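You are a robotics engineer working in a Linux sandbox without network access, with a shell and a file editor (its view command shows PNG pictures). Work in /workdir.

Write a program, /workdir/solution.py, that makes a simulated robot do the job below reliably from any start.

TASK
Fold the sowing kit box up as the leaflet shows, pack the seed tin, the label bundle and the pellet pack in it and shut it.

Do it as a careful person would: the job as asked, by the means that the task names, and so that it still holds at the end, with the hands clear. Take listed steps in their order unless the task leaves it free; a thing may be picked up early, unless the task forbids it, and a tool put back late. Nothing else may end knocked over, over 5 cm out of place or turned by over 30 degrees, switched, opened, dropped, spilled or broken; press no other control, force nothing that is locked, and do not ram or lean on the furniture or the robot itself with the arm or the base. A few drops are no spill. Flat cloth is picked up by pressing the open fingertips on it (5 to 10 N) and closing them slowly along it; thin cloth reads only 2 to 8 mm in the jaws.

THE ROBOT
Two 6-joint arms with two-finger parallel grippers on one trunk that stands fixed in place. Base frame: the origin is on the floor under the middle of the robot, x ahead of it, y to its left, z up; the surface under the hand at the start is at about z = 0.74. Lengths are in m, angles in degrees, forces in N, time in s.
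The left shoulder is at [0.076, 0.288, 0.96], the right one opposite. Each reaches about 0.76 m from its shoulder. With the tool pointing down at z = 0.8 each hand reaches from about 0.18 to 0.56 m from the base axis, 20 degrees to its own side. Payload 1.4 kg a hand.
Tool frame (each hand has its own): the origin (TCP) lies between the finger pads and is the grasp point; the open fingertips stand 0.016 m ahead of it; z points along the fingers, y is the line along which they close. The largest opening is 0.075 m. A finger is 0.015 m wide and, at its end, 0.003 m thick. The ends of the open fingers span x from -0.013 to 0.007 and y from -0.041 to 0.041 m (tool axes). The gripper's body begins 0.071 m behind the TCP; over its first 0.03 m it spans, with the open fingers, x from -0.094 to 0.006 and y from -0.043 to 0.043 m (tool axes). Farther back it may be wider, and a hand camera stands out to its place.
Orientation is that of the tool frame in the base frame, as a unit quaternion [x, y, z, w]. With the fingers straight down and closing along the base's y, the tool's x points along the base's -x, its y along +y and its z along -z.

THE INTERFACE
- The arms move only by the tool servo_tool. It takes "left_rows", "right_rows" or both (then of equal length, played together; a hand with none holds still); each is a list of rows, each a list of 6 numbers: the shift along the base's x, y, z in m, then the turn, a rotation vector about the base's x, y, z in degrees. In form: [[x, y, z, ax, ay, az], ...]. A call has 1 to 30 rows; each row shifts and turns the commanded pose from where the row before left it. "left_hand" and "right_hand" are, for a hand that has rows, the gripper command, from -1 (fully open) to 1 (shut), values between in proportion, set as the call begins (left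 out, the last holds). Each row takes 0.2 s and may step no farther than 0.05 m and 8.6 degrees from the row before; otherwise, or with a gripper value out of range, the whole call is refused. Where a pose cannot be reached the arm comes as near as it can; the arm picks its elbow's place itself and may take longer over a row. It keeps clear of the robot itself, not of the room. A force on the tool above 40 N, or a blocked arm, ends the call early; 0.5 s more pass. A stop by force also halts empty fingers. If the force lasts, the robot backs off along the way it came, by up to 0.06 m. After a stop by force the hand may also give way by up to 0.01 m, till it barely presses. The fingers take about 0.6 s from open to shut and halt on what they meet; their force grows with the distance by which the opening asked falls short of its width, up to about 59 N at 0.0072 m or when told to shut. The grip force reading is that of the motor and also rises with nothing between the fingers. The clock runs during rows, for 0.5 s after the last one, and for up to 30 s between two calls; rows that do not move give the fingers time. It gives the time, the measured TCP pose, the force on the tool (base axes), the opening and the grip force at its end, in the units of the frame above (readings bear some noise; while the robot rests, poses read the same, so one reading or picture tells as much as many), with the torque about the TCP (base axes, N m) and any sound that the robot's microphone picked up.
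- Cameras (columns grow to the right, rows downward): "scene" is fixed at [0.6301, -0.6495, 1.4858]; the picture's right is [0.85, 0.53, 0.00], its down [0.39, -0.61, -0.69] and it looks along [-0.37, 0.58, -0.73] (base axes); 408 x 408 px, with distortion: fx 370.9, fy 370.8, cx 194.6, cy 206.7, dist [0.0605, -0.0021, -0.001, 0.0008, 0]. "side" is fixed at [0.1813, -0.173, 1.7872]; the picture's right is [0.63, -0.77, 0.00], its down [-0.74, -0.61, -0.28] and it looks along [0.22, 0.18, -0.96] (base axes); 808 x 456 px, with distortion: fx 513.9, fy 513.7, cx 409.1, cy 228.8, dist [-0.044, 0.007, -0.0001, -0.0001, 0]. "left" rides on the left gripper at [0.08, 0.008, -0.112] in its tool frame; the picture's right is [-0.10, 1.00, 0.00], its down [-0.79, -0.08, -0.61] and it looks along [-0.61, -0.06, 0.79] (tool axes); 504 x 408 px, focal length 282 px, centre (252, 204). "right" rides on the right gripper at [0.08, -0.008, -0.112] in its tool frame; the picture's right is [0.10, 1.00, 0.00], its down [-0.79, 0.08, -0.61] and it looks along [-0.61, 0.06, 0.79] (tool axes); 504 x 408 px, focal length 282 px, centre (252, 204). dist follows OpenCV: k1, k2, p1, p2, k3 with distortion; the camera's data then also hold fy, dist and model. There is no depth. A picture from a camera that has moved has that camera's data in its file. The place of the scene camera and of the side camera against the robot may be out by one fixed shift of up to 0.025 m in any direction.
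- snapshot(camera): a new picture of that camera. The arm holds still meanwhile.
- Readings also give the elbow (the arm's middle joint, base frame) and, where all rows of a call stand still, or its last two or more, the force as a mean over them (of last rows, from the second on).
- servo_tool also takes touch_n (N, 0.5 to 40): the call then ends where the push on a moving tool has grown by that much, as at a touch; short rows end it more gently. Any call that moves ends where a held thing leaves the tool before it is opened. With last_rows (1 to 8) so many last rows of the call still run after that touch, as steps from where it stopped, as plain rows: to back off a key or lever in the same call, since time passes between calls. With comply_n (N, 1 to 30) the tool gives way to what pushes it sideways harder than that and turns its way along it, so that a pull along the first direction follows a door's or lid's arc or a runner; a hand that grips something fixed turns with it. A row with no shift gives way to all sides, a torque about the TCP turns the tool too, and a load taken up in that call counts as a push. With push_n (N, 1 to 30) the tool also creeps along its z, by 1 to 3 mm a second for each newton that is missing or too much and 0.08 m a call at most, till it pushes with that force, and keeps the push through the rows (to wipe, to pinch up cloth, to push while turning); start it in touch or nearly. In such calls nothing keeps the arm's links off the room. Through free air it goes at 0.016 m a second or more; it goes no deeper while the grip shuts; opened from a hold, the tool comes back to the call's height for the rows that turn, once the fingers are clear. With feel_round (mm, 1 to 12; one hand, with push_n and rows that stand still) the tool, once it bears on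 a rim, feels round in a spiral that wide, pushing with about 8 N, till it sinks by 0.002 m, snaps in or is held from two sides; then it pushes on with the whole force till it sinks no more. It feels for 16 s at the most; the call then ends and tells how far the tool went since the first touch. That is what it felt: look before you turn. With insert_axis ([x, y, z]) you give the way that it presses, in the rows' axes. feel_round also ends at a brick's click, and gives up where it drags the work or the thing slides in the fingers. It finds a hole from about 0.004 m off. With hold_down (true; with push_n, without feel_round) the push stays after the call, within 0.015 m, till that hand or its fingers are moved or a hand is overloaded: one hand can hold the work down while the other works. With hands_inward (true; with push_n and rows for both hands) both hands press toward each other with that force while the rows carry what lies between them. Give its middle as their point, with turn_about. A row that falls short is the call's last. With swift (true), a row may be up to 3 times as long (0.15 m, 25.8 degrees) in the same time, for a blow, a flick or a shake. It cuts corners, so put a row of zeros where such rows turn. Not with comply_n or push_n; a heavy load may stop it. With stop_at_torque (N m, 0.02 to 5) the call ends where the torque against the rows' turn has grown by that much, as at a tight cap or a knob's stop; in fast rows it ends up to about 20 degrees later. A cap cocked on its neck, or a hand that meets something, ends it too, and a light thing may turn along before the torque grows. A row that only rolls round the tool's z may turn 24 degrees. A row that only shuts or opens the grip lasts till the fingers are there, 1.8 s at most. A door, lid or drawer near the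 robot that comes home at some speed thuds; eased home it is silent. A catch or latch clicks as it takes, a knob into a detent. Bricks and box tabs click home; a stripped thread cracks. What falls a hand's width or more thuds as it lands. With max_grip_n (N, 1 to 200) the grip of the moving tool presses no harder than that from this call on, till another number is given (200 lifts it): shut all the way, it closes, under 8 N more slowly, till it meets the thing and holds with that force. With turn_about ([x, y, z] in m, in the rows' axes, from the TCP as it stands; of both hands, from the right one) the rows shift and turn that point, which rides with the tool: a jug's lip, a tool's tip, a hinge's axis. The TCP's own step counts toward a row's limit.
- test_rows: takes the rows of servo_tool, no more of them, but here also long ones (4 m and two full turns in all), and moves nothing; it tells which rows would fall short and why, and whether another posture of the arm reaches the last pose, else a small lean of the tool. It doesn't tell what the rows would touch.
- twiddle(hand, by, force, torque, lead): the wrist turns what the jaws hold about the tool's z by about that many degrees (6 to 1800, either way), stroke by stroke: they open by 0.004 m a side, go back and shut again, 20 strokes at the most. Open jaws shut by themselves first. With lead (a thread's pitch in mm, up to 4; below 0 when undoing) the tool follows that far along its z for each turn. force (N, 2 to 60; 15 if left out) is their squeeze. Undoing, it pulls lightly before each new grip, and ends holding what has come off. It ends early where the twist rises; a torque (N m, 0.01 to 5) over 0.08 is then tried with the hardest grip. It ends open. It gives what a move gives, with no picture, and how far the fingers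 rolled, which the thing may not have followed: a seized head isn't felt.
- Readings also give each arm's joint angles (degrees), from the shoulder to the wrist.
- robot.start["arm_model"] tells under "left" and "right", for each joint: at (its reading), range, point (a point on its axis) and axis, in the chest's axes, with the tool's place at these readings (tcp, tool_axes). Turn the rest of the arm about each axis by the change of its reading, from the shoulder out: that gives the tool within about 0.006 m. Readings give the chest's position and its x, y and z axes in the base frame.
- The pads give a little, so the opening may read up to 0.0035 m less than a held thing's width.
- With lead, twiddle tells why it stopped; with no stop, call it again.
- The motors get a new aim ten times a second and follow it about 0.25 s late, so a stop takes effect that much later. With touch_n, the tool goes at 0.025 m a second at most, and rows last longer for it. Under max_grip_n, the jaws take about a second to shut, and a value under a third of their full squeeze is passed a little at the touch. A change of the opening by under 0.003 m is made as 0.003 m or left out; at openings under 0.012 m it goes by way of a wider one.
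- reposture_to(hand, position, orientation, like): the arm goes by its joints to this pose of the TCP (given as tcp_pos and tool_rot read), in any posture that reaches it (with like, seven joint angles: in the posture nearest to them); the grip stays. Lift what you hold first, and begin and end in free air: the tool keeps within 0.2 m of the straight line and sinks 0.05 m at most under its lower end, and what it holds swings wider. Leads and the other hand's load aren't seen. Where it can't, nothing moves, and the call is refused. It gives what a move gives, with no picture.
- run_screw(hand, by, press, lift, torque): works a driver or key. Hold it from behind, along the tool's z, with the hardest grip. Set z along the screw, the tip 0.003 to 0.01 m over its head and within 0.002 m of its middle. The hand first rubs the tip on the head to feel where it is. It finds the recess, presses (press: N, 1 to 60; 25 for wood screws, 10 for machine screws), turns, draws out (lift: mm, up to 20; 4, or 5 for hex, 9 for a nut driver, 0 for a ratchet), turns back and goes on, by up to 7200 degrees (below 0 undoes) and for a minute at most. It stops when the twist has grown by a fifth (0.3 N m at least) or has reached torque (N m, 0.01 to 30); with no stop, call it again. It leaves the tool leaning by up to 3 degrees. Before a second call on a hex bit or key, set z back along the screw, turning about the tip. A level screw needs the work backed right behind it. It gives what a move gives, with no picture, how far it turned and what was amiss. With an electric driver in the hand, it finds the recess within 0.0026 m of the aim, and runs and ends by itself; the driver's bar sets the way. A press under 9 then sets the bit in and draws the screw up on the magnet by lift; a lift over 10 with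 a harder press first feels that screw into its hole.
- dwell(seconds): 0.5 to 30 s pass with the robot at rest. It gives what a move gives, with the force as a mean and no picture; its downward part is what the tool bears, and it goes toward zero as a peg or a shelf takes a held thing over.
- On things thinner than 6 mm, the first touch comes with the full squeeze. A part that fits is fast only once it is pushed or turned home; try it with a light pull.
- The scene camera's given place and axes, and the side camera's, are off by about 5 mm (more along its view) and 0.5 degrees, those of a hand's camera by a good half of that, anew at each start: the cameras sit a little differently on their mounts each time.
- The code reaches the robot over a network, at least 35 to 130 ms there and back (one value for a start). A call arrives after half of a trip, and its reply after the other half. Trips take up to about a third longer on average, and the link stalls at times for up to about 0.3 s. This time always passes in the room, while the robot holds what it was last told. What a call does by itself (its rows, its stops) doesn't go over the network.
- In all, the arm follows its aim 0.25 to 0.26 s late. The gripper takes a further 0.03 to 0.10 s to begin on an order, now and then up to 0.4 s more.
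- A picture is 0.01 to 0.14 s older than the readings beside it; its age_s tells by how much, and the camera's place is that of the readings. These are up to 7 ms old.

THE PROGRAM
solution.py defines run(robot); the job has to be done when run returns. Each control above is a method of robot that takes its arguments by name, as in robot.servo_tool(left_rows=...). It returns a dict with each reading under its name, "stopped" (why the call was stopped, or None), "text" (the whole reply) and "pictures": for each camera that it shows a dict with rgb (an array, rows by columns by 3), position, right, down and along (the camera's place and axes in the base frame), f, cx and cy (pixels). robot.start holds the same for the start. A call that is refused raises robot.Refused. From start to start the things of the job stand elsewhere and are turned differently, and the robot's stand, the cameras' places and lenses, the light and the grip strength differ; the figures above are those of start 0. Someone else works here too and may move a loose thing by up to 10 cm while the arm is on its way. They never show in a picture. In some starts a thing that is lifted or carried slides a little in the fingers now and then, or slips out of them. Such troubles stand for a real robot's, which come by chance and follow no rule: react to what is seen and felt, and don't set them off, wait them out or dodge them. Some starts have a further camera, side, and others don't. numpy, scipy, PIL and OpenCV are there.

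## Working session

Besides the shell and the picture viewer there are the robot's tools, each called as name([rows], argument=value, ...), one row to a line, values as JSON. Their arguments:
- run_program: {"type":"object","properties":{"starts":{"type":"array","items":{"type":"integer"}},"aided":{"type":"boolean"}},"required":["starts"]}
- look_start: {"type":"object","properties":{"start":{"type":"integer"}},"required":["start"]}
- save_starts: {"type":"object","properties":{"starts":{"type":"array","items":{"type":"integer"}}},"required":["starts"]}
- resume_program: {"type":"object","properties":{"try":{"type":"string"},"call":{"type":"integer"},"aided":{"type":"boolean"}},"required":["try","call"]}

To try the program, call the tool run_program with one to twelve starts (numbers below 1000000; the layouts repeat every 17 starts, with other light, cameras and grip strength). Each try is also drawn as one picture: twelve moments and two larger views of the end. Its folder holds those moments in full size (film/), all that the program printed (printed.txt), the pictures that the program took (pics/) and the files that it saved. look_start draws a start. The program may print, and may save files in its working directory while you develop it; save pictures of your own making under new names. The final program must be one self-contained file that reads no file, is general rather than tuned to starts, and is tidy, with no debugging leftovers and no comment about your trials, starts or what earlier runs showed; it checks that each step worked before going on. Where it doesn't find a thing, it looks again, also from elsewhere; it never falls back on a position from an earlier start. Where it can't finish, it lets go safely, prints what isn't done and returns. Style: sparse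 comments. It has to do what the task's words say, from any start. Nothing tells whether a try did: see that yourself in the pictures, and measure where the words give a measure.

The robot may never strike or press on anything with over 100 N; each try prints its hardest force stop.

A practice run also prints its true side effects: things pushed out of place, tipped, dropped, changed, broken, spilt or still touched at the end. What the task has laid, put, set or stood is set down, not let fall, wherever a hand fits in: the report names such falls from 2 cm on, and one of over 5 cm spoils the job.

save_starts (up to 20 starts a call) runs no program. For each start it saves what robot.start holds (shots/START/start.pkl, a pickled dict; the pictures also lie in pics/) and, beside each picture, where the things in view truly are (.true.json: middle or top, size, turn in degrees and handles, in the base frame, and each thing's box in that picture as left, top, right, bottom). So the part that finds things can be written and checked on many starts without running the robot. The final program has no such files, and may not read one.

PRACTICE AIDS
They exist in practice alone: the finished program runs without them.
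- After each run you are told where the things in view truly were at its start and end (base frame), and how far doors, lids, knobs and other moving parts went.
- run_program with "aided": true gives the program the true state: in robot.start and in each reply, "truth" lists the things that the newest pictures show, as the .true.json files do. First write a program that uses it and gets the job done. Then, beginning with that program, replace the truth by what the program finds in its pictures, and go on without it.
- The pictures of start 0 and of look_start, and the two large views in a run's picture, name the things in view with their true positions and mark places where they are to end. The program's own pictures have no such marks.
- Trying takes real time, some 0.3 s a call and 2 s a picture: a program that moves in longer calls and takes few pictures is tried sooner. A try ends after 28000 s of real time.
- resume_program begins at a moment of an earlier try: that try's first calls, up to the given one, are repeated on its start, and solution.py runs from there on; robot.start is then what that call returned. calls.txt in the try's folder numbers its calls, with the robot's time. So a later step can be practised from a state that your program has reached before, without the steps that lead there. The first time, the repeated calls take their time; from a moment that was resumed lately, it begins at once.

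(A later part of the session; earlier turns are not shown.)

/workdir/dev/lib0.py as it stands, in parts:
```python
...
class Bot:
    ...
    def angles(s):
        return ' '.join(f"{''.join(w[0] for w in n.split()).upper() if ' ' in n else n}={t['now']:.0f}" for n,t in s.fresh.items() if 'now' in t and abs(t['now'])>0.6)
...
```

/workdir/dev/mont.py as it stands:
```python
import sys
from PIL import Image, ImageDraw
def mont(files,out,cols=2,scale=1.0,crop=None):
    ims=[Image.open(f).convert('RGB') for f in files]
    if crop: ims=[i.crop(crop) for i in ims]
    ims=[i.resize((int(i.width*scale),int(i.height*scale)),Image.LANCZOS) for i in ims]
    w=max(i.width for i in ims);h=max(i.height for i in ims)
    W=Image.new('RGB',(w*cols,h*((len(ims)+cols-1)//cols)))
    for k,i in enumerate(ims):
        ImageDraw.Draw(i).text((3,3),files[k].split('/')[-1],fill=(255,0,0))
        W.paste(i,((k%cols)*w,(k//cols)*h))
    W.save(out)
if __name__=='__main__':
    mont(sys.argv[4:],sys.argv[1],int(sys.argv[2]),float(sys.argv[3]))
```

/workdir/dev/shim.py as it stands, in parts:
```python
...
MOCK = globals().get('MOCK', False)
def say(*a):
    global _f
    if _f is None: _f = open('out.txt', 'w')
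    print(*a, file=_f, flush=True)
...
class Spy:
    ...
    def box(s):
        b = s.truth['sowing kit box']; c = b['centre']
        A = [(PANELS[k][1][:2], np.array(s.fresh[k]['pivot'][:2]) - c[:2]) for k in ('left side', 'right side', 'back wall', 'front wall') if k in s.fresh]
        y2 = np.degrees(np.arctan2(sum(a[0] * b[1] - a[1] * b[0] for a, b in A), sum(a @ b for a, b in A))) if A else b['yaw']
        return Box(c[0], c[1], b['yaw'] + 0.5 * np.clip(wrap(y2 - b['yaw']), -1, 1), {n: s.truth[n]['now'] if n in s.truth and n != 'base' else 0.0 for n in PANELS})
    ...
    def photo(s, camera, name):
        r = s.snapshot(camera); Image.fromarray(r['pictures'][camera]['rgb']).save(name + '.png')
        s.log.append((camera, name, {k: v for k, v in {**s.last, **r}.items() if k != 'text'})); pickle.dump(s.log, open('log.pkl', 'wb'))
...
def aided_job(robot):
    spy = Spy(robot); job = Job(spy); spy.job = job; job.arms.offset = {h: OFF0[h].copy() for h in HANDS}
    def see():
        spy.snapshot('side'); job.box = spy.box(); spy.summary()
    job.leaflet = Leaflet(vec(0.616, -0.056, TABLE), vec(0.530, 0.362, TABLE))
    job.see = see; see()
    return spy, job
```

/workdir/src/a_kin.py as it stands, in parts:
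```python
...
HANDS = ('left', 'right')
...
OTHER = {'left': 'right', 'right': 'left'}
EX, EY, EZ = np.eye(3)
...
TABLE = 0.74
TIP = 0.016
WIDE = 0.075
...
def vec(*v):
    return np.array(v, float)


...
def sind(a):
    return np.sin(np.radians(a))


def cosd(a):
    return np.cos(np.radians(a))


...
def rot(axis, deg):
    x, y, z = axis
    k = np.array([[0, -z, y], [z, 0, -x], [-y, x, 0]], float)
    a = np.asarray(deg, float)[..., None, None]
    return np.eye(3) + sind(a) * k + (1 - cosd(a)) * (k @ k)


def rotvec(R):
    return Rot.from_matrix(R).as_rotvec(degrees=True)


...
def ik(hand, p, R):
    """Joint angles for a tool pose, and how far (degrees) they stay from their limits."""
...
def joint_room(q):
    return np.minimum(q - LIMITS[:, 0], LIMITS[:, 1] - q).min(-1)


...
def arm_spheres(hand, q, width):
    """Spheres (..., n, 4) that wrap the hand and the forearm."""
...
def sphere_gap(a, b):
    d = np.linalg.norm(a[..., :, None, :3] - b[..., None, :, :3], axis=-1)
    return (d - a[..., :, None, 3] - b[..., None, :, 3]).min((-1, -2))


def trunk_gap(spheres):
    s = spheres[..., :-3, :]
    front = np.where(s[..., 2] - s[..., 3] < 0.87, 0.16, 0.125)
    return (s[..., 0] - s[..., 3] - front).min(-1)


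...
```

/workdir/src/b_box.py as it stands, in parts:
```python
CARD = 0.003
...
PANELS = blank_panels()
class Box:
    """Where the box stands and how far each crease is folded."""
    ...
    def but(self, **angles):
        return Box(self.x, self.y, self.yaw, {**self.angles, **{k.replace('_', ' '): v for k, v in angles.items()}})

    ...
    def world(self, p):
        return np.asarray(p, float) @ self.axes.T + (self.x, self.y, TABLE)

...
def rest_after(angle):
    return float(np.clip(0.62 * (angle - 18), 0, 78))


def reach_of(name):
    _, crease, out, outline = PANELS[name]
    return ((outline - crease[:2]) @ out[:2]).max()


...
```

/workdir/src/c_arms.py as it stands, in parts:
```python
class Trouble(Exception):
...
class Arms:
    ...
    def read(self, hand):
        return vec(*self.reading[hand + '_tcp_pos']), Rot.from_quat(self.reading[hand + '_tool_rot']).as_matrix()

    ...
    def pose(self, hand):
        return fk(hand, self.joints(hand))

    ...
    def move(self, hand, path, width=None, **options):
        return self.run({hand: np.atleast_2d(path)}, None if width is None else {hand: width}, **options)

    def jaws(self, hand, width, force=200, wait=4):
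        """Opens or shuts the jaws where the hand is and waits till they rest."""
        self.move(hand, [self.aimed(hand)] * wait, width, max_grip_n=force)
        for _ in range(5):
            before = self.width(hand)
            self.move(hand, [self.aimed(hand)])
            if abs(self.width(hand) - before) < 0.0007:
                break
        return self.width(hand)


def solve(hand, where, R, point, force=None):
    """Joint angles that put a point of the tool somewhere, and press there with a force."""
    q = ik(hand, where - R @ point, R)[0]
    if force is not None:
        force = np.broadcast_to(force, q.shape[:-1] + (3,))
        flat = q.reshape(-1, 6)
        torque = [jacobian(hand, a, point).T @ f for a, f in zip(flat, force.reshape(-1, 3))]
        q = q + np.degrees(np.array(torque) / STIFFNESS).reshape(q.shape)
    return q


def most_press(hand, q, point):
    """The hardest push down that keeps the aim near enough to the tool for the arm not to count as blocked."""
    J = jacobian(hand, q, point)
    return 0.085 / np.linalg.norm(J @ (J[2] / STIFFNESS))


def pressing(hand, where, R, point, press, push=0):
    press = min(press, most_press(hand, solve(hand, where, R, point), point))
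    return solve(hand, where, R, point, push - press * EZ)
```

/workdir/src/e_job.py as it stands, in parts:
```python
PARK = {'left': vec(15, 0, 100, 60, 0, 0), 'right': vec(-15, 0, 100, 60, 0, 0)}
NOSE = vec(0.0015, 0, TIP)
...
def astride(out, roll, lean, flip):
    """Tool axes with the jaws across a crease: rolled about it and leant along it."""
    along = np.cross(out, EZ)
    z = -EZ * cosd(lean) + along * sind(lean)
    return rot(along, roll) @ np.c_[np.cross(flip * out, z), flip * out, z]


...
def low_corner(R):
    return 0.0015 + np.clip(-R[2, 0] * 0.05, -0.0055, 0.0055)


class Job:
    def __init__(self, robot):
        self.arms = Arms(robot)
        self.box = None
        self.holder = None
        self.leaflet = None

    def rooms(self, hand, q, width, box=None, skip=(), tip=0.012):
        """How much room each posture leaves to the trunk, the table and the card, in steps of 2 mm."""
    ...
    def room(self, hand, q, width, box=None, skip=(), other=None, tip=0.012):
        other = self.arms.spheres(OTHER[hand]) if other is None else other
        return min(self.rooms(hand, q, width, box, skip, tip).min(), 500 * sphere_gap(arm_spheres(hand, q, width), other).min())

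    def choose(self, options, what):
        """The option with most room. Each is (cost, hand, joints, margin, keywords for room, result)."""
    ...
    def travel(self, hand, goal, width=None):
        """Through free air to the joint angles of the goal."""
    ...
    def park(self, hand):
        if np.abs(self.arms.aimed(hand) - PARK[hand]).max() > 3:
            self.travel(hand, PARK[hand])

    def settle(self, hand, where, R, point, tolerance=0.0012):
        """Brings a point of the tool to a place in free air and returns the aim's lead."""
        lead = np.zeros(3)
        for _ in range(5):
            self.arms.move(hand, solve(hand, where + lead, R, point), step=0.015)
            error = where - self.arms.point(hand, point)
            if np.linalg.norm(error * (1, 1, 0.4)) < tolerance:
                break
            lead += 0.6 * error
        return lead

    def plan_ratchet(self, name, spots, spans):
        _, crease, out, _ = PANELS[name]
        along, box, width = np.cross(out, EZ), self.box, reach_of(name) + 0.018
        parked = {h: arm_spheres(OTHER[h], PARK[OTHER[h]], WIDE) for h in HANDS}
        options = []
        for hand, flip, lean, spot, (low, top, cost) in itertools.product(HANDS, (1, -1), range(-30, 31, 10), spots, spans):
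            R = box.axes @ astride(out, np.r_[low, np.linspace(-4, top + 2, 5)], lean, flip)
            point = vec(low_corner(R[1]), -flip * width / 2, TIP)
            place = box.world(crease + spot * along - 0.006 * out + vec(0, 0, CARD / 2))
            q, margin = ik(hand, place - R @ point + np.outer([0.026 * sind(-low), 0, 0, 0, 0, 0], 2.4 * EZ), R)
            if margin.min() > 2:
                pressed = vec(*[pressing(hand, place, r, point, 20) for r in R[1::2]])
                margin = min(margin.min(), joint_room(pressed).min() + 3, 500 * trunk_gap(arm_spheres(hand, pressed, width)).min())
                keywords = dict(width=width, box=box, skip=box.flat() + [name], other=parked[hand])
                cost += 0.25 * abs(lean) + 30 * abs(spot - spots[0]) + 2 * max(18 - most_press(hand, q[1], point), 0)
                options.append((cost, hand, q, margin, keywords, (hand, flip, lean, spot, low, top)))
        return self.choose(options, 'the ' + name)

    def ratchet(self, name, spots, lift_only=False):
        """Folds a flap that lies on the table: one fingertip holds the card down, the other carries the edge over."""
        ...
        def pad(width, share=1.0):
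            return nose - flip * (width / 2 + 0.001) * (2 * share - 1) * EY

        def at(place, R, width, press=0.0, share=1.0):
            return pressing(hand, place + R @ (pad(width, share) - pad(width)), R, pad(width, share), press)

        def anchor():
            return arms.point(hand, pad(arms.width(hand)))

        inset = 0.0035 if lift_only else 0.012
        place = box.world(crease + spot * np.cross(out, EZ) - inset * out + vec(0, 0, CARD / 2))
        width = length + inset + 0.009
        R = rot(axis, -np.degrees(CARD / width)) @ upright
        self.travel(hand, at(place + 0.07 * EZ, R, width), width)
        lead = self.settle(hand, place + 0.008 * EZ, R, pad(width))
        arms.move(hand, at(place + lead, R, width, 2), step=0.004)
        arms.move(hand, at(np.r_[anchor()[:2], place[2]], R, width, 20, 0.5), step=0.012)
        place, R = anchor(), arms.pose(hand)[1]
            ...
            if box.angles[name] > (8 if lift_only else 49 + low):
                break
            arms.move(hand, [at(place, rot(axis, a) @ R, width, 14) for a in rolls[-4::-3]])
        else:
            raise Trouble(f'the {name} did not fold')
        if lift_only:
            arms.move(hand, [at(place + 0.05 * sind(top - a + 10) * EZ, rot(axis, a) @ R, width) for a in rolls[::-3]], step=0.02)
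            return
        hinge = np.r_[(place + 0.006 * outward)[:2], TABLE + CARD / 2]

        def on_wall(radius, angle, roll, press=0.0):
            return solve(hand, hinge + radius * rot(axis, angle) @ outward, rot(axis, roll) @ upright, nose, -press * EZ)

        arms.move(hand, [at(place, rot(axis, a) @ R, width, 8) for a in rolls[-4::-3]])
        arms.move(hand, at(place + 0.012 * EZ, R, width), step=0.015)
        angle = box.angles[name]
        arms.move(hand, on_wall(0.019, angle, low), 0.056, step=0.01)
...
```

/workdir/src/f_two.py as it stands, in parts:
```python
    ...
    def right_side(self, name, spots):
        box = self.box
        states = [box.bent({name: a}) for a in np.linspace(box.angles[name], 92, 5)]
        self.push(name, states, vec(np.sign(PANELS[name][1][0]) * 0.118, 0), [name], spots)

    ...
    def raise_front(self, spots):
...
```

```bash
cd /workdir; sed -n '/def ratchet/,/^import pickle/p' runs/019_start0/solution.py | head -90; grep -v '^#[0-9]*\( [LR]\[[^]]*\] w[0-9]* f\[[^]]*\]\)* *$' runs/019_start0/out.txt | cut -c1-150 | head -80
```

```text
    def ratchet(self, name, bend, spots):
        """Folds a flap that lies on the table: one fingertip holds the crease down, the other lifts the edge."""
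        arms, box = self.arms, self.box
        _, crease, out, _ = PANELS[name]
        length = reach_of(name)
        hand, flip, lean, spot, top = self.plan_ratchet(name, spots)
        say('ratchet', name, hand, flip, lean, spot, top)
        self.park(OTHER[hand])
        angle = box.angles[name]
        corner = low_corner(box.axes @ astride(out, 0, lean, flip))

        def axes(roll):
            return box.axes @ astride(out, roll, lean, flip)

        def pad(width):
            return vec(corner, -flip * (width / 2 + 0.001), TIP)

        def at(place, roll, width, press=0.0):
            return solve(hand, place, axes(roll), pad(width), -press * EZ)

        def anchor():
            return np.r_[arms.point(hand, pad(arms.width(hand)))[:2], TABLE + CARD]

        outward = box.axes @ out
        width = min(length + 0.018, WIDE)
        place = box.world(crease + spot * np.cross(out, EZ) - 0.009 * out + vec(0, 0, CARD / 2))
        self.travel(hand, at(place + 0.07 * EZ, 0, width), width)
        while angle < 42:
            level = -np.degrees((CARD + 0.001) / width) if angle < 5 else 0
            press, squeeze = (22, 16) if angle < 5 else (18, 12)
            place = place + self.settle(hand, place + 0.007 * EZ, axes(level), pad(width))
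            arms.move(hand, at(place, level, width, 2), step=0.004)
            place = anchor()
            arms.move(hand, at(place, level, width, press), step=0.012)
            expected = length * cosd(angle) + 0.006
            arms.move(hand, at(place, level, expected, press), 0, step=0.002, max_grip_n=squeeze)
            held = arms.jaws(hand, 0, squeeze, wait=2)
            say('  shut', round(held * 1e3, 1), 'expected', round(expected * 1e3, 1))
            if held > 0.02:
                place, rolls = anchor(), np.arange(top, level, -2.5)[::-1]
                arms.move(hand, [at(place, a, held - 0.007 * a / top, press) for a in rolls])
                angle = 0.7 * (angle + top - 22)
                arms.move(hand, at(anchor(), top, width, 5), width, step=0.003, max_grip_n=200)
            else:
                angle = 50
                arms.move(hand, at(anchor(), 0, width, 5), width, step=0.004, max_grip_n=200)
            place = anchor() - 0.006 * outward
            arms.move(hand, [at(place + 0.01 * EZ, a, width) for a in np.linspace(top * (held > 0.02), 0, 9)])
        hinge = place + 0.005 * outward - CARD / 2 * EZ
        depth = 0.013

        def turned(roll, press):
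            return solve(hand, hinge + depth * rot(np.cross(outward, EZ), roll) @ EZ, axes(roll), vec(corner, 0, TIP), -press * EZ)

        arms.move(hand, at(hinge + depth * EZ, 0, width), step=0.01)
        arms.move(hand, turned(0, 0), 0, step=0.004, max_grip_n=15)
        arms.jaws(hand, 0, 30, wait=2)
        arms.move(hand, turned(0, 6))
        for a0, a1 in ((0, 20), (20, 30), (30, 40), (40, 50), (50, 58)):
            if a1 > top + 7: break
            arms.move(hand, [turned(a, 8) for a in np.linspace(a0, a1, 5)[1:]])
            q = arms.joints(hand); p, R, J, A = chain(hand, q)
            JJ = np.r_[np.cross(A, hinge - J).T, A.T]
            say('   wrench', fmt(np.linalg.solve(JJ.T, STIFFNESS * np.radians(arms.aimed(hand) - q))[3:] @ box.axes, 2))
            roll = a1
        arms.move(hand, [turned(a, 3) for a in np.linspace(roll, 0, 12)])
        arms.move(hand, at(hinge + depth * EZ - 0.008 * outward, 0, 0.05), 0.05, step=0.003, max_grip_n=200)
        arms.move(hand, at(hinge + 0.07 * EZ - 0.008 * outward, 0, 0.05), step=0.012)
        box.angles[name] = angle


import pickle
== box 406 93 16.3 
ratchet left side left -1 -20 0 45
#8 L[-114 3 2] w67 f[-2 0 -22]  box 406 93 16.2
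#9 L[-108 4 2] w52 f[0 1 -21]  box 403 92 16.9
  shut 52.5 expected 54.8
#12 L[-96 3 18] w43 f[3 1 -22] LS=47 box 403 92 16.7
#13 L[-106 2 29] w66 f[-0 -0 -5] LS=18
#14 L[-112 5 13] w66 f[0 -1 0]  box 404 92 16.7
#18 L[-106 5 4] w47 f[-0 0 -20]  box 402 92 16.1
  shut 47.0 expected 52.9
#21 L[-95 6 18] w42 f[3 -1 -18] LS=64
#22 L[-105 5 29] w66 f[-0 1 -4] LS=30
#23 L[-112 6 14] w66 f[-2 1 1]  box 404 92 16.1
#28 L[-105 12 4] w42 f[2 -0 -17]  box 402 91 16.0
  shut 41.1 expected 49.3
#31 L[-92 13 16] w38 f[1 -1 -18] LS=78
#32 L[-104 13 29] w67 f[0 1 -4] LS=37 box 403 91 16.1
#33 L[-110 15 13] w67 f[-1 1 0]  box 404 91 15.9
#39 L[-102 17 4] w41 f[0 -1 -20]  box 402 90 15.1
#40 L[-100 18 4] w30 f[-0 -1 -17] LS=52 box 402 90 15.2
#41 L[-89 17 4] w9 f[-0 -1 -18] LS=78 box 400 91 16.0
#42 L[-87 17 4] w3 f[-2 0 -15] LS=84 box 400 91 16.1
#43 L[-86 17 4] w3 f[-1 -1 -16]  box 399 91 16.1
  shut 3.3 expected 45.8
#44 L[-116 15 6] w67 f[1 -1 -6] LS=44 box 400 91 16.1
#45 L[-109 17 13] w67 f[0 -1 1]  box 399 91 16.1
#47 L[-102 16 17] w28 f[1 -1 -1] LS=43 box 421 100 17.9
#48 L[-96 15 27] w10 f[1 -4 -11] LS=68 box 423 100 18.2
#49 L[-85 15 29] w2 f[0 -0 -9] LS=86 box 421 94 16.9
#51 L[-85 17 28] w2 f[0 -4 -12]  box 421 93 16.9
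#52 L[-76 17 26] w2 f[-1 -2 -14] LS=106
   wrench [-0.09 0.00 0.14]
#53 L[-71 17 24] w2 f[-2 -2 -14] LS=116
   wrench [0.48 1.03 -0.40]
#54 L[-68 17 21] w2 f[-3 -3 -14] LS=126
   wrench [-0.42 -0.46 0.48]
#55 L[-65 18 18] w2 f[-7 1 -12] LS=137 LFE=-1 LBE=-1 box 416 91 16.8
   wrench [-0.21 -0.41 0.47]
#56 L[-81 16 29] w2 f[1 -3 -13] LS=92 box 403 87 16.8
#57 L[-98 23 14] w50 f[0 0 1] LS=72
== box 403 87 16.8 LS=72 LFE=-1 LBE=-1
ratchet right side left 1 0 -0.03 52
#67 L[103 28 -1] w53 f[-1 1 -21]  box 408 88 16.8
  shut 52.5 expected 54.8
#70 L[93 31 19] w43 f[2 1 -22] RS=54 box 406 87 16.8
#71 L[102 28 32] w67 f[-1 1 -5] RS=23
#73 L[111 26 14] w67 f[3 -3 -0]  box 406 88 16.7
#78 L[102 26 1] w48 f[1 -1 -17]  box 406 88 16.9
  shut 47.4 expected 51.5
#81 L[91 27 19] w40 f[1 -1 -20] FW=1 RS=78 box 405 87 16.8
#82 L[101 27 33] w67 f[-0 -1 -6] RS=38
#83 L[109 26 14] w67 f[0 -2 0]  box 404 87 16.9
#85 L[110 25 4] w67 f[0 -0 -2] FW=0
#87 L[95 25 1] w39 f[-1 2 -18] FW=1 RS=46 box 406 87 16.9
#88 L[83 27 1] w11 f[3 -0 -19] RS=80
#89 L[82 27 1] w8 f[2 -0 -18] RS=85
  shut 7.8 expected 45.6
#91 L[111 27 3] w67 f[1 -0 -5] RS=45 box 405 87 16.9
#94 L[102 28 11] w31 f[-4 3 0] FW=0 RS=44 box 382 82 15.8
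#95 L[84 29 19] w2 f[3 -3 -2] RS=88 box 393 84 16.8
#96 L[84 30 19] w2 f[1 -0 -2] RS=87
#98 L[77 29 18] w2 f[1 -1 -14] RS=107
   wrench [-1.26 -1.88 -0.68]
#99 L[74 30 17] w2 f[6 -1 -15] RS=117 box 393 84 16.2
   wrench [-1.48 -1.97 -1.18]
#100 L[71 29 15] w2 f[3 -1 -12] RS=129 box 397 85 16.0
   wrench [-0.63 -1.04 -0.78]
#101 L[68 30 13] w2 f[4 -2 -12] RS=139 RFE=-3 RBE=-3 box 401 85 15.7
   wrench [-0.41 -1.12 -0.79]
#102 L[66 30 12] w3 f[4 -0 -13] RS=145 RFE=-17 RBE=-17 box 402 86 15.2
   wrench [-0.11 -1.72 -0.81]
#103 L[82 31 20] w2 f[1 0 -4] BW=1 RS=91 RFE=-5 RBE=-5 box 404 86 15.1 tilt1
#104 L[95 29 15] w50 f[-1 1 1] BW=0 RS=80 box 404 86 15.2
== box 404 86 15.2 LS=72 LFE=-1 LBE=-1 RS=80 RFE=-5 RBE=-5
#107 L[42 296 243] w50 f[-2 -1 -1]  box 404 86 15.1
== box 404 86 15.1 LS=72 LFE=-1 LBE=-1 RS=80 RFE=-5 RBE=-5
```

```bash
cd /workdir; python - <<'E'
s=open('src/e_job.py').read()
a=s.index("        inset = 0.0035 if lift_only else 0.012")
b=s.index("        hinge = np.r_[(place + 0.006 * outward)[:2], TABLE + CARD / 2]")
new='''        inset = 0.0035 if lift_only else 0.009
        place = box.world(crease + spot * np.cross(out, EZ) - inset * out + vec(0, 0, CARD / 2))
        width = length + inset + 0.01
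        self.travel(hand, at(place + 0.07 * EZ, upright, width), width)
        for _ in range(6):
            angle = box.angles[name]
            span = length * cosd(angle) + inset
            flat = angle < 5
            R = rot(axis, -np.degrees(CARD / width) if flat else 2) @ upright
            press, squeeze = (21, 16) if flat else (18, 12)
            lead = self.settle(hand, place + 0.008 * EZ, R, pad(width))
            arms.move(hand, at(place + lead, R, width, 2), step=0.004)
            arms.move(hand, at(np.r_[anchor()[:2], place[2]], R, width, press, 0.6 if flat else 1), step=0.012)
            place = anchor()
            if flat:
                R = arms.pose(hand)[1]
            arms.move(hand, at(place, R, span, press, 0.8 if flat else 1), 0, step=0.002, max_grip_n=squeeze)
            held = arms.jaws(hand, 0, squeeze, wait=2)
            say('  shut', round(held * 1e3, 1), 'expected', round(span * 1e3, 1))
            place, rolls = anchor(), np.linspace(0, top + 3, 20)
            if held < 0.02:
                break
            arms.move(hand, [at(place, rot(axis, a) @ R, held - 0.007 * a / top, press) for a in rolls[1:]])
            box.angles[name] = 0.7 * (angle + top - 22)
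            place = anchor()
            arms.move(hand, at(place, rot(axis, rolls[-1]) @ R, width, 5), width, step=0.003, max_grip_n=200)
            place = np.r_[(anchor() - 0.006 * outward)[:2], TABLE + CARD]
            arms.move(hand, [at(place + 0.01 * EZ, rot(axis, a) @ R, width) for a in rolls[::-2]])
            if lift_only:
                arms.move(hand, at(place + 0.07 * EZ, R, width), step=0.02)
                return
        else:
            raise Trouble(f'the {name} did not fold')
'''
open('src/e_job.py','w').write(s[:a]+new+s[b:])
E
cat > dev/t6.py <<'E'
def run(robot):
    spy,job=aided_job(robot)
    if MOCK: job.box=Box(.404,.086,15.1).but(left_side=58,right_side=63,left_front_ear=75,right_front_ear=75,left_back_ear=75,right_back_ear=75)
    job.ratchet('inner wall',[0,0.02,-0.02],True)
    if not MOCK: job.see()
    spots=[(0,0.04),(0.03,0.04),(-0.03,0.04)]
    for name in ('left side','right side'):
        job.right_side(name,spots+[(0,0.1),(0,0.15),(0,-0.1)])
        if not MOCK: job.see()
    job.raise_front(spots);job.see();spy.photo('right','a');spy.photo('scene','b')
E
./mk dev/t6.py; grep -v '^#\|err' /tmp/dry/out.txt
```

```text
dry ok, calls 82
== box 406 93 16.3 
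ratchet inner wall left -1 -30 0 0 55
  shut 3.0 expected 49.8
pair the left side 18.7
left side right 270.0 42.0 90.0 0.0 hold left [30.0 40.0 3.0] [0.18 0.18 0.97]
pair the right side 9.4
right side left 90.0 15.0 300.0 0.0 hold right [-30.0 40.0 3.0] [-0.50 0.00 0.87]
pair the front wall 5.0
front right -30 hold left [0.0 40.0 3.0] [-0.18 0.18 0.97]
== box 406 93 16.3 
```

resume_program(try="020_start0", call=158, aided=true)

```text
start 0: the program ran to its end; ended at 466 s after 83 calls; force stops 0; side effects: kit box is still touched; picture: runs/028_start0/film.png
truly, at the start (base frame, m): sowing kit box middle [0.406, 0.093, 0.741], turned 16.0 degrees; seed tin middle [0.613, -0.158, 0.75], turned 118.0 degrees; sowing kit box inside top [0.406, 0.094, 0.743], turned 16.0 degrees; label bundle middle [0.431, -0.2, 0.749], turned -17.0 degrees; pellet pack middle [0.342, -0.332, 0.75], turned -178.0 degrees; sowing kit box left side middle [0.305, 0.063, 0.741], turned to -0.0 degrees (shut 90.0, open 0.0); sowing kit box left back ear middle [0.277, 0.159, 0.741], turned to 0.0 degrees (shut 90.0, open 0.0); sowing kit box left front ear middle [0.334, -0.036, 0.741], turned to -0.0 degrees (shut 90.0, open 0.0); sowing kit box back wall middle [0.378, 0.189, 0.741], turned to -0.0 degrees (shut 90.0, open 0.0); sowing kit box front wall middle [0.435, -0.004, 0.741], turned to -0.0 degrees (shut 90.0, open 0.0); sowing kit box wall top middle [0.442, -0.03, 0.741], turned to -0.0 degrees (shut 90.0, open 0.0); sowing kit box inner wall middle [0.45, -0.056, 0.741], turned to 0.0 degrees (shut 90.0, open 0.0); sowing kit box right side middle [0.508, 0.122, 0.741], turned to -0.0 degrees (shut 90.0, open 0.0); sowing kit box left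 lid wing middle [0.258, 0.257, 0.741], turned to 0.0 degrees (shut 90.0, open 0.0); sowing kit box lid middle [0.351, 0.281, 0.741], turned to 0.0 degrees (shut 90.0, open 0.0); sowing kit box right back ear middle [0.479, 0.218, 0.741], turned to 0.0 degrees (shut 90.0, open 0.0)
truly, at the end (base frame, m): sowing kit box middle [0.386, 0.089, 0.741], turned 24.0 degrees; seed tin middle [0.613, -0.158, 0.75], turned 118.0 degrees; sowing kit box inside top [0.385, 0.091, 0.743], turned 24.0 degrees; label bundle middle [0.431, -0.2, 0.749], turned -17.0 degrees; pellet pack middle [0.342, -0.332, 0.75], turned -178.0 degrees; sowing kit box back wall middle [0.345, 0.182, 0.741], turned to 0.1 degrees (shut 90.0, open 0.0); sowing kit box inner wall middle [0.43, -0.011, 0.809], turned to 33.8 degrees (shut 90.0, open 0.0); sowing kit box left back ear middle [0.296, 0.136, 0.772], turned to 78.1 degrees (shut 90.0, open 0.0); sowing kit box right back ear middle [0.41, 0.188, 0.771], turned to 75.4 degrees (shut 90.0, open 0.0); sowing kit box wall top middle [0.429, -0.009, 0.783], turned to 1.5 degrees (shut 90.0, open 0.0); sowing kit box left side middle [0.304, 0.054, 0.765], turned to 72.8 degrees (shut 90.0, open 0.0); sowing kit box right side middle [0.466, 0.124, 0.765], turned to 75.8 degrees (shut 90.0, open 0.0); sowing kit box front wall middle [0.422, 0.006, 0.761], turned to 53.2 degrees (shut 90.0, open 0.0); sowing kit box right front ear middle [0.472, 0.04, 0.772], turned to 77.2 degrees (shut 90.0, open 0.0); sowing kit box left front ear middle [0.362, -0.009, 0.773], turned to 75.3 degrees (shut 90.0, open 0.0); sowing kit box lid middle [0.307, 0.269, 0.742], turned to -0.1 degrees (shut 90.0, open 0.0)
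truly, parts that move: sowing kit box left side turns from 90 (shut) to 0 (open) degrees: -0 at the start, -0 to 87.9 on the way, 72.8 at the end; sowing kit box left back ear turns from 90 (shut) to 0 (open) degrees: 0 at the start, 0 to 78.3 on the way, 78.1 at the end; sowing kit box left front ear turns from 90 (shut) to 0 (open) degrees: -0 at the start, -0 to 111 on the way, 75.3 at the end; sowing kit box back wall turns from 90 (shut) to 0 (open) degrees: -0 at the start, -0.8 to 0.1 on the way, 0.1 at the end; sowing kit box front wall turns from 90 (shut) to 0 (open) degrees: -0 at the start, -0.3 to 95.3 on the way, 53.2 at the end; sowing kit box wall top turns from 90 (shut) to 0 (open) degrees: -0 at the start, -1 to 14.4 on the way, 1.5 at the end; sowing kit box inner wall turns from 90 (shut) to 0 (open) degrees: 0 at the start, 0 to 63.9 on the way, 33.8 at the end; sowing kit box right side turns from 90 (shut) to 0 (open) degrees: -0 at the start, -0 to 92 on the way, 75.8 at the end
```

```bash
cd /workdir; ./o | cut -c1-170 | tail -75; python dev/mont.py pics/m.png 2 1.2 runs/028_start0/a.png runs/028_start0/b.png
```

```text
#37 R[0 -104 2] w0 f[1 1 -4] WT=0
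#38 R[-3 -103 -1] w0 f[-1 -1 -16] 
#39 L[130 2 72] w0 f[0 0 -1] 
#40 L[131 1 23] w0 f[-1 2 0] 
#41 L[115 3 25] w0 f[-3 2 2] R[-3 -104 -1] w0 f[1 -0 -15] 
      err [-0 -3 0] slid [0 -0 0] ff [0.0 0.0 0.0] felt [-0.2 -0.3 0.0]
#42 L[107 1 31] w0 f[-2 2 1] R[-3 -103 -0] w0 f[-1 -1 -15] RS=72
      err [1 0 -0] slid [-0 1 0] ff [-0.6 0.0 0.2] felt [-0.5 -0.5 -0.1]
#43 L[100 2 34] w0 f[-1 -0 1] R[-3 -102 -0] w0 f[-1 0 -15] RS=80
      err [2 -1 0] slid [-0 1 0] ff [-1.2 -0.0 0.3] felt [-0.8 -0.6 -0.0]
#44 L[91 1 36] w0 f[-2 1 -0] R[-3 -103 -0] w0 f[-0 0 -14] RS=90
      err [5 -1 1] slid [-0 1 0] ff [-2.0 -0.0 0.2] felt [-1.1 -0.1 0.2]
#45 L[89 1 37] w0 f[-4 1 0] R[-3 -104 -1] w0 f[0 -0 -15] RS=92
      err [1 -2 2] slid [0 -1 0] ff [-2.6 0.0 0.0] felt [-1.7 0.3 0.6]
#46 L[89 1 38] w0 f[0 -1 0] R[-2 -104 -0] w0 f[1 -1 -15] BW=-1 box 386 89 23.9
      err [2 -2 -0] slid [1 -1 0] ff [-2.6 0.0 0.0] felt [-1.7 -0.1 0.2]
#47 L[115 1 75] w0 f[-3 1 1] BW=0 RS=80
== box 386 89 23.9 IW=14 LS=73 LFE=75 LBE=78 RS=80 RFE=72 RBE=75
pair the front wall 4.9
front right -10 hold left [-0.0 40.0 3.0] [0.00 0.67 0.74]
#49 R[-5 -102 71] w0 f[-1 -1 1] 
#50 R[-210 -420 243] w0 f[0 0 0] 
#51 L[-1 37 78] w0 f[-1 -0 0] 
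#52 L[-0 37 19] w0 f[-0 -0 -1] 
#53 L[-5 43 6] w0 f[0 -1 -3] 
#54 L[-4 49 2] w0 f[0 1 -15] 
#55 R[5 -165 76] w40 f[1 0 1] 
#56 R[7 -165 19] w40 f[-1 1 -1] 
#57 R[7 -166 17] w40 f[1 -1 0] 
#58 L[-4 48 3] w0 f[-1 2 -13] R[6 -155 14] w40 f[-1 0 1] 
      err [2 -1 0] slid [0 -1 0] ff [-0.0 0.0 0.0] felt [-0.2 0.0 0.2]
#59 L[-4 48 3] w0 f[1 2 -13] R[6 -153 19] w40 f[1 0 1] FW=1 IW=16
      err [2 1 -1] slid [0 -1 0] ff [-0.0 0.4 0.1] felt [0.1 0.5 -0.1]
#60 L[-4 48 3] w0 f[-0 2 -13] R[6 -152 21] w40 f[2 1 -0] WT=1 IW=18
      err [2 2 4] slid [0 -1 0] ff [0.0 0.7 0.1] felt [0.4 1.0 0.8]
#61 L[-4 48 3] w0 f[1 1 -14] R[7 -148 33] w40 f[1 0 1] FW=5 WT=4 IW=23
      err [1 2 2] slid [0 -1 0] ff [-0.0 0.6 0.3] felt [0.7 1.3 1.3]
#62 L[-5 48 3] w0 f[-1 2 -15] R[7 -142 45] w40 f[1 1 1] FW=10 WT=6 IW=27
      err [0 1 1] slid [-0 -1 0] ff [-0.0 0.6 0.5] felt [0.8 1.5 1.5]
#63 L[-4 48 3] w0 f[-1 1 -12] R[8 -135 55] w40 f[1 1 1] FW=14 WT=9 IW=31
      err [0 1 0] slid [-0 -1 0] ff [0.0 0.5 0.9] felt [0.7 1.3 2.0]
#64 L[-4 48 3] w0 f[-0 1 -13] R[8 -127 64] w40 f[2 1 2] FW=19 WT=10 IW=33
      err [0 2 1] slid [0 -1 0] ff [0.0 0.5 1.3] felt [0.4 1.4 2.6]
#65 L[-4 48 3] w0 f[0 0 -15] R[8 -114 77] w40 f[-0 2 -0] FW=30 WT=11 IW=35
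      err [-3 -2 -4] slid [0 -1 0] ff [0.0 1.8 0.5] felt [0.3 2.6 0.6]
#66 L[-4 48 3] w0 f[-0 0 -14] R[8 -103 83] w40 f[3 3 -0] FW=36 WT=12 IW=38
      err [-3 -2 -3] slid [0 -1 0] ff [-0.0 2.3 -0.2] felt [0.3 3.0 -0.5]
#67 L[-4 48 3] w0 f[0 1 -12] R[8 -95 87] w40 f[-4 4 -2] FW=40 WT=13 IW=40 RS=78 RFE=73
      err [-3 -1 -2] slid [0 -1 0] ff [0.0 2.4 -0.5] felt [-0.0 3.0 -1.1]
#68 L[-4 48 3] w0 f[-0 1 -14] R[7 -82 91] w40 f[2 3 -2] FW=49 WT=14 IW=42 RS=76 RFE=76
      err [-2 -3 -3] slid [0 -1 0] ff [0.0 2.4 -0.7] felt [-0.3 2.7 -1.6]
#69 L[-4 48 3] w0 f[0 0 -14] R[7 -71 92] w40 f[1 3 -3] FW=58 WT=13 LS=72 LFE=77 RS=75 RFE=78 box 386 89 23.8
      err [-2 -3 -2] slid [0 -1 0] ff [-0.0 2.4 -1.0] felt [-0.4 2.4 -2.1]
#70 L[-4 48 3] w0 f[-1 1 -14] R[6 -61 92] w40 f[-0 2 -4] FW=67 WT=11 IW=39 LS=70 LFE=80 RS=74 RFE=82
      err [-0 -1 -2] slid [1 -1 0] ff [0.0 2.4 -1.3] felt [-0.4 2.2 -2.7]
#71 L[-4 48 3] w0 f[0 2 -13] R[6 -48 92] w40 f[2 2 -4] FW=76 LS=69 LFE=84 RFE=85
      err [-1 -4 -4] slid [0 -1 0] ff [0.0 2.4 -1.8] felt [-0.1 2.0 -4.0]
#72 L[-4 48 3] w0 f[1 1 -14] R[6 -37 86] w40 f[-3 1 -5] FW=87 IW=40 LFE=93 RFE=90
      err [-0 -5 -2] slid [0 -1 0] ff [-0.0 2.2 -2.3] felt [-0.0 1.1 -4.4]
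#73 L[-5 48 3] w0 f[-1 1 -14] R[6 -31 82] w40 f[0 -0 -5] FW=92 WT=12 IW=41 LS=70 LFE=100 RFE=97
      err [-1 -3 -3] slid [-0 -1 0] ff [-0.0 2.0 -3.0] felt [-0.0 0.6 -5.6]
#74 L[-4 49 3] w0 f[1 2 -14] R[6 -28 77] w40 f[0 -0 -7] FW=93 WT=14 IW=48 LS=72 LFE=104 RS=75 RFE=100
      err [0 0 -5] slid [0 -0 0] ff [-0.0 1.6 -3.6] felt [0.4 0.6 -7.7]
#75 L[-4 48 3] w0 f[-1 2 -14] R[6 -24 72] w40 f[3 1 -9] FW=95 IW=57 LS=74 LFE=109 RFE=109
      err [-0 -2 -5] slid [0 -1 0] ff [0.0 1.4 -4.1] felt [0.6 0.6 -9.3]
#76 L[-6 47 3] w0 f[-2 2 -15] R[6 -24 71] w40 f[0 1 -12] IW=58 RS=74
      err [-2 -1 -9] slid [-1 -1 0] ff [-0.0 1.2 -4.5] felt [1.4 1.5 -12.3]
#77 L[-4 48 3] w0 f[-1 3 -13] R[5 -23 69] w40 f[1 1 -14] IW=60 LS=75 LFE=110 RS=75 RFE=110
      err [0 -2 -14] slid [0 -0 0] ff [-0.0 1.0 -5.0] felt [2.2 1.9 -16.2]
#78 L[-6 47 3] w0 f[-2 2 -14] R[5 -23 67] w39 f[4 3 -20] IW=62 LFE=111
      err [-1 -5 -17] slid [-1 -1 0] ff [0.0 0.8 -5.6] felt [3.3 3.0 -21.0]
#79 L[-6 47 3] w0 f[-1 -0 -14] R[5 -23 67] w39 f[2 2 -20] IW=64 LS=76 RS=76 RFE=111
      err [-2 -5 -17] slid [-2 -2 0] ff [0.0 0.8 -5.6] felt [3.6 3.4 -21.2]
#80 R[4 -123 115] w40 f[-3 -1 -1] FW=53 WT=2 IW=34 LS=73 LFE=75 RFE=77
== box 386 89 23.8 FW=53 WT=2 IW=34 LS=73 LFE=75 LBE=78 RS=76 RFE=77 RBE=75
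```

View /workdir/pics/m.png

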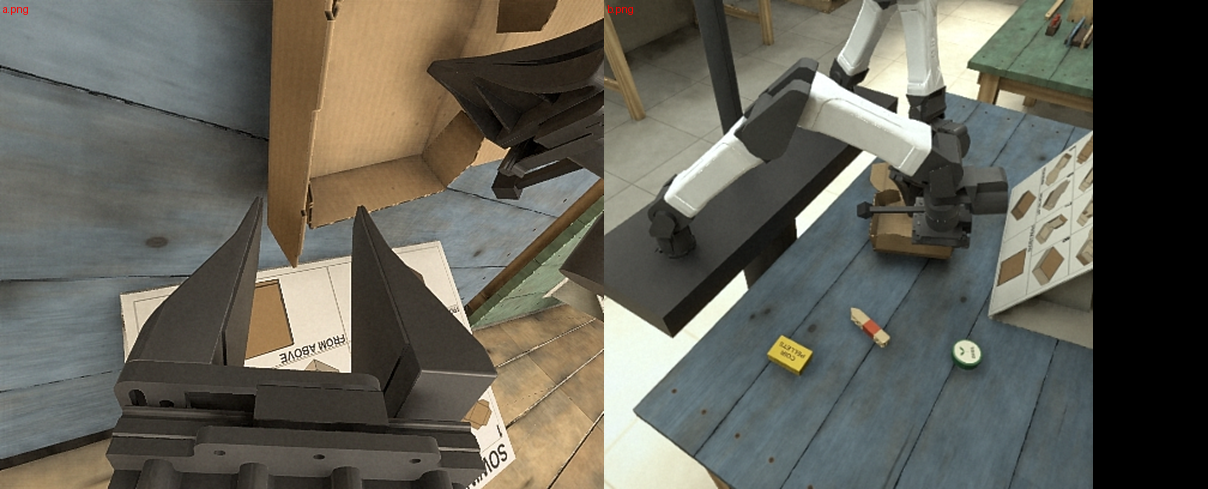

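```bash
cd /workdir; python - <<'E'
s=open('src/e_job.py').read()
a=s.index("    def plan_ratchet")
s=s[:a]+'''    def plan_pincer(self, name, spots, sweeps):
        _, crease, out, _ = PANELS[name]
        box, length = self.box, reach_of(name)
        parked = {h: arm_spheres(OTHER[h], PARK[OTHER[h]], WIDE) for h in HANDS}
        options = []
        for hand, flip, lean, spot, top in itertools.product(HANDS, (1, -1), range(-30, 31, 10), spots, (54, 48, 42, 36)):
            pincer = Pincer(self.arms, hand, box, name, spot, flip, lean, top)
            poses = [(0.008, roll, length + 0.018) for roll in np.linspace(-4, top + 2, 4)]
            poses += [(inset, *pincer.sweep_pose(inset, a)) for inset, bend in sweeps for a in (80, 110, bend)]
            q, margin = map(np.array, zip(*[pincer.reach(*pose) for pose in poses]))
            if margin.min() > 2:
                pressed = vec(*[pincer.at(pincer.inside(d), roll, w, 20) for d, roll, w in poses])
                margin = min(margin.min(), joint_room(pressed).min() + 3, 500 * trunk_gap(arm_spheres(hand, pressed, WIDE)).min())
                weak = max(18 - most_press(hand, q[0], NOSE), 0)
                cost = 0.25 * abs(lean) + 30 * abs(spot - spots[0]) + 2 * weak + (54 - top) ** 2 / 40
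                keywords = dict(width=[w for _, _, w in poses], box=box, skip=box.flat() + [name], other=parked[hand])
                options.append((cost, hand, q, margin, keywords, pincer))
        return self.choose(options, 'the ' + name)

    def fold_flat(self, name, spots, sweeps):
        """Folds a flap that lies on the table: one fingertip holds the card down, the other carries the edge over."""
        pincer = self.plan_pincer(name, spots, sweeps)
        say('pincer', name, pincer.hand, pincer.flip, pincer.lean, pincer.spot, pincer.top)
        self.park(OTHER[pincer.hand])
        width = pincer.length + 0.019
        self.travel(pincer.hand, pincer.at(pincer.inside(0.009) + 0.07 * EZ, 0, width), width)
        angle = self.box.angles[name]
        for _ in range(6):
            angle = pincer.stroke(angle)
            if angle is None:
                break
        else:
            raise Trouble(f'the {name} did not fold')
        angle = 44
        for inset, bend in sweeps:
            pincer.sweep(inset, angle, bend)
            angle = rest_after(bend)
        pincer.leave()
        self.box.angles[name] = angle
'''
s=s.replace('''    def settle(self, hand, where, R, point, tolerance=0.0012):
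        """Brings a point of the tool to a place in free air and returns the aim's lead."""
        lead = np.zeros(3)
        for _ in range(5):
            self.arms.move(hand, solve(hand, where + lead, R, point), step=0.015)
            error = where - self.arms.point(hand, point)
            if np.linalg.norm(error * (1, 1, 0.4)) < tolerance:
                break
            lead += 0.6 * error
        return lead

''','')
s=s.replace('''        return min(self.rooms(hand, q, width, box, skip, tip).min(), 500 * sphere_gap(arm_spheres(hand, q, width), other).min())
''','''        if np.ndim(width):
            return min(self.room(hand, a, w, box, skip, other, tip) for a, w in zip(q, width))
        return min(self.rooms(hand, q, width, box, skip, tip).min(), 500 * sphere_gap(arm_spheres(hand, q, width), other).min())
''')
a=s.index("class Job:")
s=s[:a]+'''class Pincer:
    """One hand astride a crease: the inner fingertip pins the card to the table while the outer finger folds the flap."""

    def __init__(self, arms, hand, box, name, spot, flip, lean, top):
        _, crease, out, _ = PANELS[name]
        self.arms, self.hand, self.flip, self.lean, self.spot, self.top = arms, hand, flip, lean, spot, top
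        self.length = reach_of(name)
        self.upright = box.axes @ astride(out, 0, lean, flip)
        self.outward = box.axes @ out
        self.axis = np.cross(self.outward, EZ)
        self.crease = box.world(crease + spot * np.cross(out, EZ) + vec(0, 0, CARD / 2))

    def inside(self, inset):
        return self.crease - inset * self.outward

    def pad(self, width, share=1.0):
        return vec(low_corner(self.upright), -self.flip * (width / 2 + 0.001) * (2 * share - 1), TIP)

    def axes(self, roll):
        return rot(self.axis, roll) @ self.upright

    def reach(self, inset, roll, width):
        R = self.axes(roll)
        return ik(self.hand, self.inside(inset) - R @ self.pad(width), R)

    def at(self, place, roll, width, press=0.0, share=1.0):
        R, point = self.axes(roll), self.pad(width, share)
        return pressing(self.hand, place + R @ (point - self.pad(width)), R, point, press)

    def anchor(self):
        return self.arms.point(self.hand, self.pad(self.arms.width(self.hand)))

    def move(self, path, width=None, **options):
        if not self.arms.move(self.hand, path, width, **options):
            raise Trouble('an arm was stopped')

    def pin(self, inset, roll, width, press, share=1.0):
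        place = self.inside(inset)
        lead = self.arms.settle(self.hand, place + 0.008 * EZ, self.axes(roll), self.pad(width))
        self.move(self.at(place + lead, roll, width, 2), step=0.004)
        self.move(self.at(np.r_[self.anchor()[:2], place[2]], roll, width, press, share), step=0.012)
        return self.anchor()

    def stroke(self, angle):
        """Rolls the flap up by its edge. Returns where it then rests, or None once it has come upright between the jaws."""
        arms, hand, top, flat = self.arms, self.hand, self.top, angle < 5
        width, inset = self.length + 0.019, 0.009
        press, squeeze, share = (21, 16, 0.8) if flat else (18, 12, 1)
        roll = -np.degrees(CARD / width) if flat else 2
        place = self.pin(inset, roll, width, press, 0.6 if flat else 1)
        if flat:
            roll = rotvec(arms.pose(hand)[1] @ self.upright.T) @ self.axis
        self.move(self.at(place, roll, self.length * cosd(angle) + inset, press, share), 0, step=0.002, max_grip_n=squeeze)
        held = arms.jaws(hand, 0, squeeze, wait=2)
        say('  shut', round(held * 1e3, 1), 'roll', round(roll, 1))
        place = self.anchor()
        if held < 0.02:
            self.crease[:2] = (place + 0.003 * self.outward)[:2]
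            return None
        rolls = np.linspace(roll, top, 20)
        self.move([self.at(place, a, held - 0.007 * a / top, press) for a in rolls[1:]])
        place = self.anchor()
        self.move(self.at(place, top, width, 5), width, step=0.003, max_grip_n=200)
        self.crease[:2] = (self.anchor() + 0.003 * self.outward)[:2]
        self.move([self.at(self.inside(inset) + 0.01 * EZ, a, width) for a in rolls[::-2]])
        return 0.7 * (angle + top - 22)

    def sweep_pose(self, inset, angle):
        """Roll and opening at which the outer finger bears on the flap at this angle."""
        roll = np.interp(angle, (45, 70, 100, 135), (2, 0.3 * self.top, 0.62 * self.top, min(self.top, 45)))
        if inset > 0.035:
            roll = np.interp(angle, (70, 130, 150, 175), (2, min(self.top, 42), min(self.top, 42), 30))
        jaw, along, normal = vec(-cosd(roll), sind(roll)), vec(-cosd(angle), sind(angle)), vec(-sind(angle), -cosd(angle))
        anchor = vec(inset - 0.001, CARD / 2)
        if angle < 90 + roll:
            return roll, (self.length * along + normal * CARD / 2 - anchor) @ jaw
        return roll, (CARD / 2 - anchor @ normal) / (jaw @ normal)

    def sweep(self, inset, angle, bend):
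        """Pins the card well inside the crease and shuts the jaws over the flap, which bends past upright."""
        self.move(self.at(self.inside(inset) + 0.008 * EZ, 2, WIDE), WIDE, step=0.004, max_grip_n=200)
        place = self.pin(inset, 2, WIDE, 19)
        poses = [self.sweep_pose(inset, a) for a in np.linspace(angle, bend, int((bend - angle) / 11) + 1)]
        for roll, width in poses:
            self.move(self.at(place, roll, width, 20), width - 0.002, turn=4, max_grip_n=30)
        for roll, width in poses[-3::-2]:
            self.move(self.at(place, roll, width + 0.004, 14), width + 0.004, max_grip_n=200)
        self.move(self.at(place, 2, WIDE, 8), WIDE, step=0.008)
        self.crease[:2] = (self.anchor() + inset * self.outward)[:2]

    def leave(self):
        self.move([self.at(self.anchor() + h * EZ, 2, WIDE) for h in (0.005, 0.07)], step=0.02)


'''+s[a:]
open('src/e_job.py','w').write(s)
s=open('src/c_arms.py').read()
s=s.replace('''        return self.width(hand)


def solve''','''        return self.width(hand)

    def settle(self, hand, where, R, point, tolerance=0.0012):
        """Brings a point of the tool to a place in free air and returns the aim's lead."""
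        lead = np.zeros(3)
        for _ in range(5):
            self.move(hand, solve(hand, where + lead, R, point), step=0.015)
            error = where - self.point(hand, point)
            if np.linalg.norm(error * (1, 1, 0.4)) < tolerance:
                break
            lead += 0.6 * error
        return lead


def solve''')
open('src/c_arms.py','w').write(s)
s=open('src/f_two.py').read().replace('self.settle(','arms.settle(')
open('src/f_two.py','w').write(s)
s=open('src/b_box.py').read().replace('0, 78))','0, 95))')
open('src/b_box.py','w').write(s)
E
cat > dev/t5.py <<'E'
def run(robot):
    spy,job=aided_job(robot)
    for name in ('left side','right side'):
        job.fold_flat(name,[0,0.03,-0.03],((0.028,132),(0.046,168)))
        if not MOCK: job.see()
    job.park('left');job.park('right');job.see()
E
./mk dev/t5.py; grep -v 'err' /tmp/dry/out.txt | cut -c1-80 | head -60
```

```text
row out of reach, call 32 left [-45. -10. 179.   3. -15. -22.] -4.0
row out of reach, call 33 left [-37. -11. 182.   4. -19. -30.] -6.7
row out of reach, call 44 left [-30.  -7. 178.   5. -22. -37.] -2.9
row out of reach, call 45 left [-48. -18. 184.   1. -14. -19.] -9.2
row out of reach, call 46 left [-53. -36. 187.  11. -11. -15.] -11.6
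dry ok, calls 94
== box 406 93 16.3 
pincer left side left -1 -20 -0.03 42
#2 R[-172 -445 244] w75 f[-0 -0 -0]
#3 L[-107 -35 75] w68 f[-0 -0 -1] 
#4 L[-107 -35 11] w68 f[-0 -0 -1] 
#5 L[-112 -29 -1] w68 f[-0 -0 -1] 
#6 L[-147 33 -35] w68 f[-0 -0 -1] 
#7 L[-169 83 -57] w3 f[-0 -0 -1] 
#8 L[-169 83 -57] w3 f[-0 -0 -1] 
#9 L[-169 83 -57] w3 f[-0 -0 -1] 
  shut 3.0 roll 4.4
#10 L[-181 83 14] w75 f[-0 -0 -1] 
#11 L[-181 83 14] w75 f[-0 -0 -1] 
#12 L[-184 88 4] w75 f[-0 -0 -1] 
#13 L[-217 135 -9] w75 f[-0 -0 -1] 
#14 L[-241 178 -22] w62 f[-0 -0 -1] 
#15 L[-234 173 -19] w58 f[-0 -0 -1] 
#16 L[-224 167 -17] w53 f[-0 -0 -1] 
#17 L[-211 160 -17] w48 f[-0 -0 -1] 
#18 L[-196 153 -19] w43 f[-0 -0 -1] 
#19 L[-180 146 -23] w37 f[-0 -0 -1] 
#20 L[-164 141 -29] w31 f[-0 -0 -1] 
#21 L[-149 136 -37] w24 f[-0 -0 -1] 
#22 L[-136 132 -47] w19 f[-0 -0 -1] 
#23 L[-176 140 -21] w37 f[-0 -0 -1] 
#24 L[-200 148 -14] w49 f[-0 -0 -1] 
#25 L[-221 158 -15] w59 f[-0 -0 -1] 
#26 L[-235 166 -20] w68 f[-0 -0 -1] 
#27 L[-230 153 -17] w75 f[-0 -0 -1] 
#28 L[-212 154 14] w75 f[-0 -0 -1] 
#29 L[-212 154 14] w75 f[-0 -0 -1] 
#30 L[-215 158 5] w75 f[-0 -0 -1] 
#31 L[-248 200 -3] w75 f[-0 -0 -1] 
#32 L[-271 242 -14] w62 f[-0 -0 -1] 
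#33 L[-257 227 -8] w58 f[-0 -0 -1] 
#34 L[-232 213 -6] w53 f[-0 -0 -1] 
#35 L[-204 203 -12] w47 f[-0 -0 -1] 
#36 L[-177 197 -24] w40 f[-0 -0 -1] 
#37 L[-156 193 -38] w32 f[-0 -0 -1] 
#38 L[-152 193 -41] w26 f[-0 -0 -1] 
#39 L[-153 194 -39] w19 f[-0 -0 -1] 
#40 L[-160 196 -32] w11 f[-0 -0 -1] 
#41 L[-176 196 -29] w32 f[-0 -0 -1] 
#42 L[-195 199 -15] w46 f[-0 -0 -1] 
#43 L[-236 210 -4] w59 f[-0 -0 -1] 
#44 L[-265 231 -13] w68 f[-0 -0 -1] 
#45 L[-260 219 -11] w75 f[-0 -0 -1] 
#46 L[-260 219 58] w75 f[-0 -0 -1] 
pincer right side left 1 0 -0.03 54
#47 L[115 24 106] w68 f[-0 -0 -1] 
#48 L[107 30 73] w68 f[-0 -0 -1] 
#49 L[107 30 9] w68 f[-0 -0 -1] 
#50 L[107 30 -5] w68 f[-0 -0 -1] 
#51 L[82 37 -64] w68 f[-0 -0 -1] 
#52 L[67 42 -121] w3 f[-0 -0 -1] 
#53 L[67 42 -121] w3 f[-0 -0 -1] 
#54 L[67 42 -121] w3 f[-0 -0 -1] 
  shut 3.0 roll -8.0
#55 L[76 42 -3] w75 f[-0 -0 -1] 
#56 L[78 42 12] w75 f[-0 -0 -1] 
```

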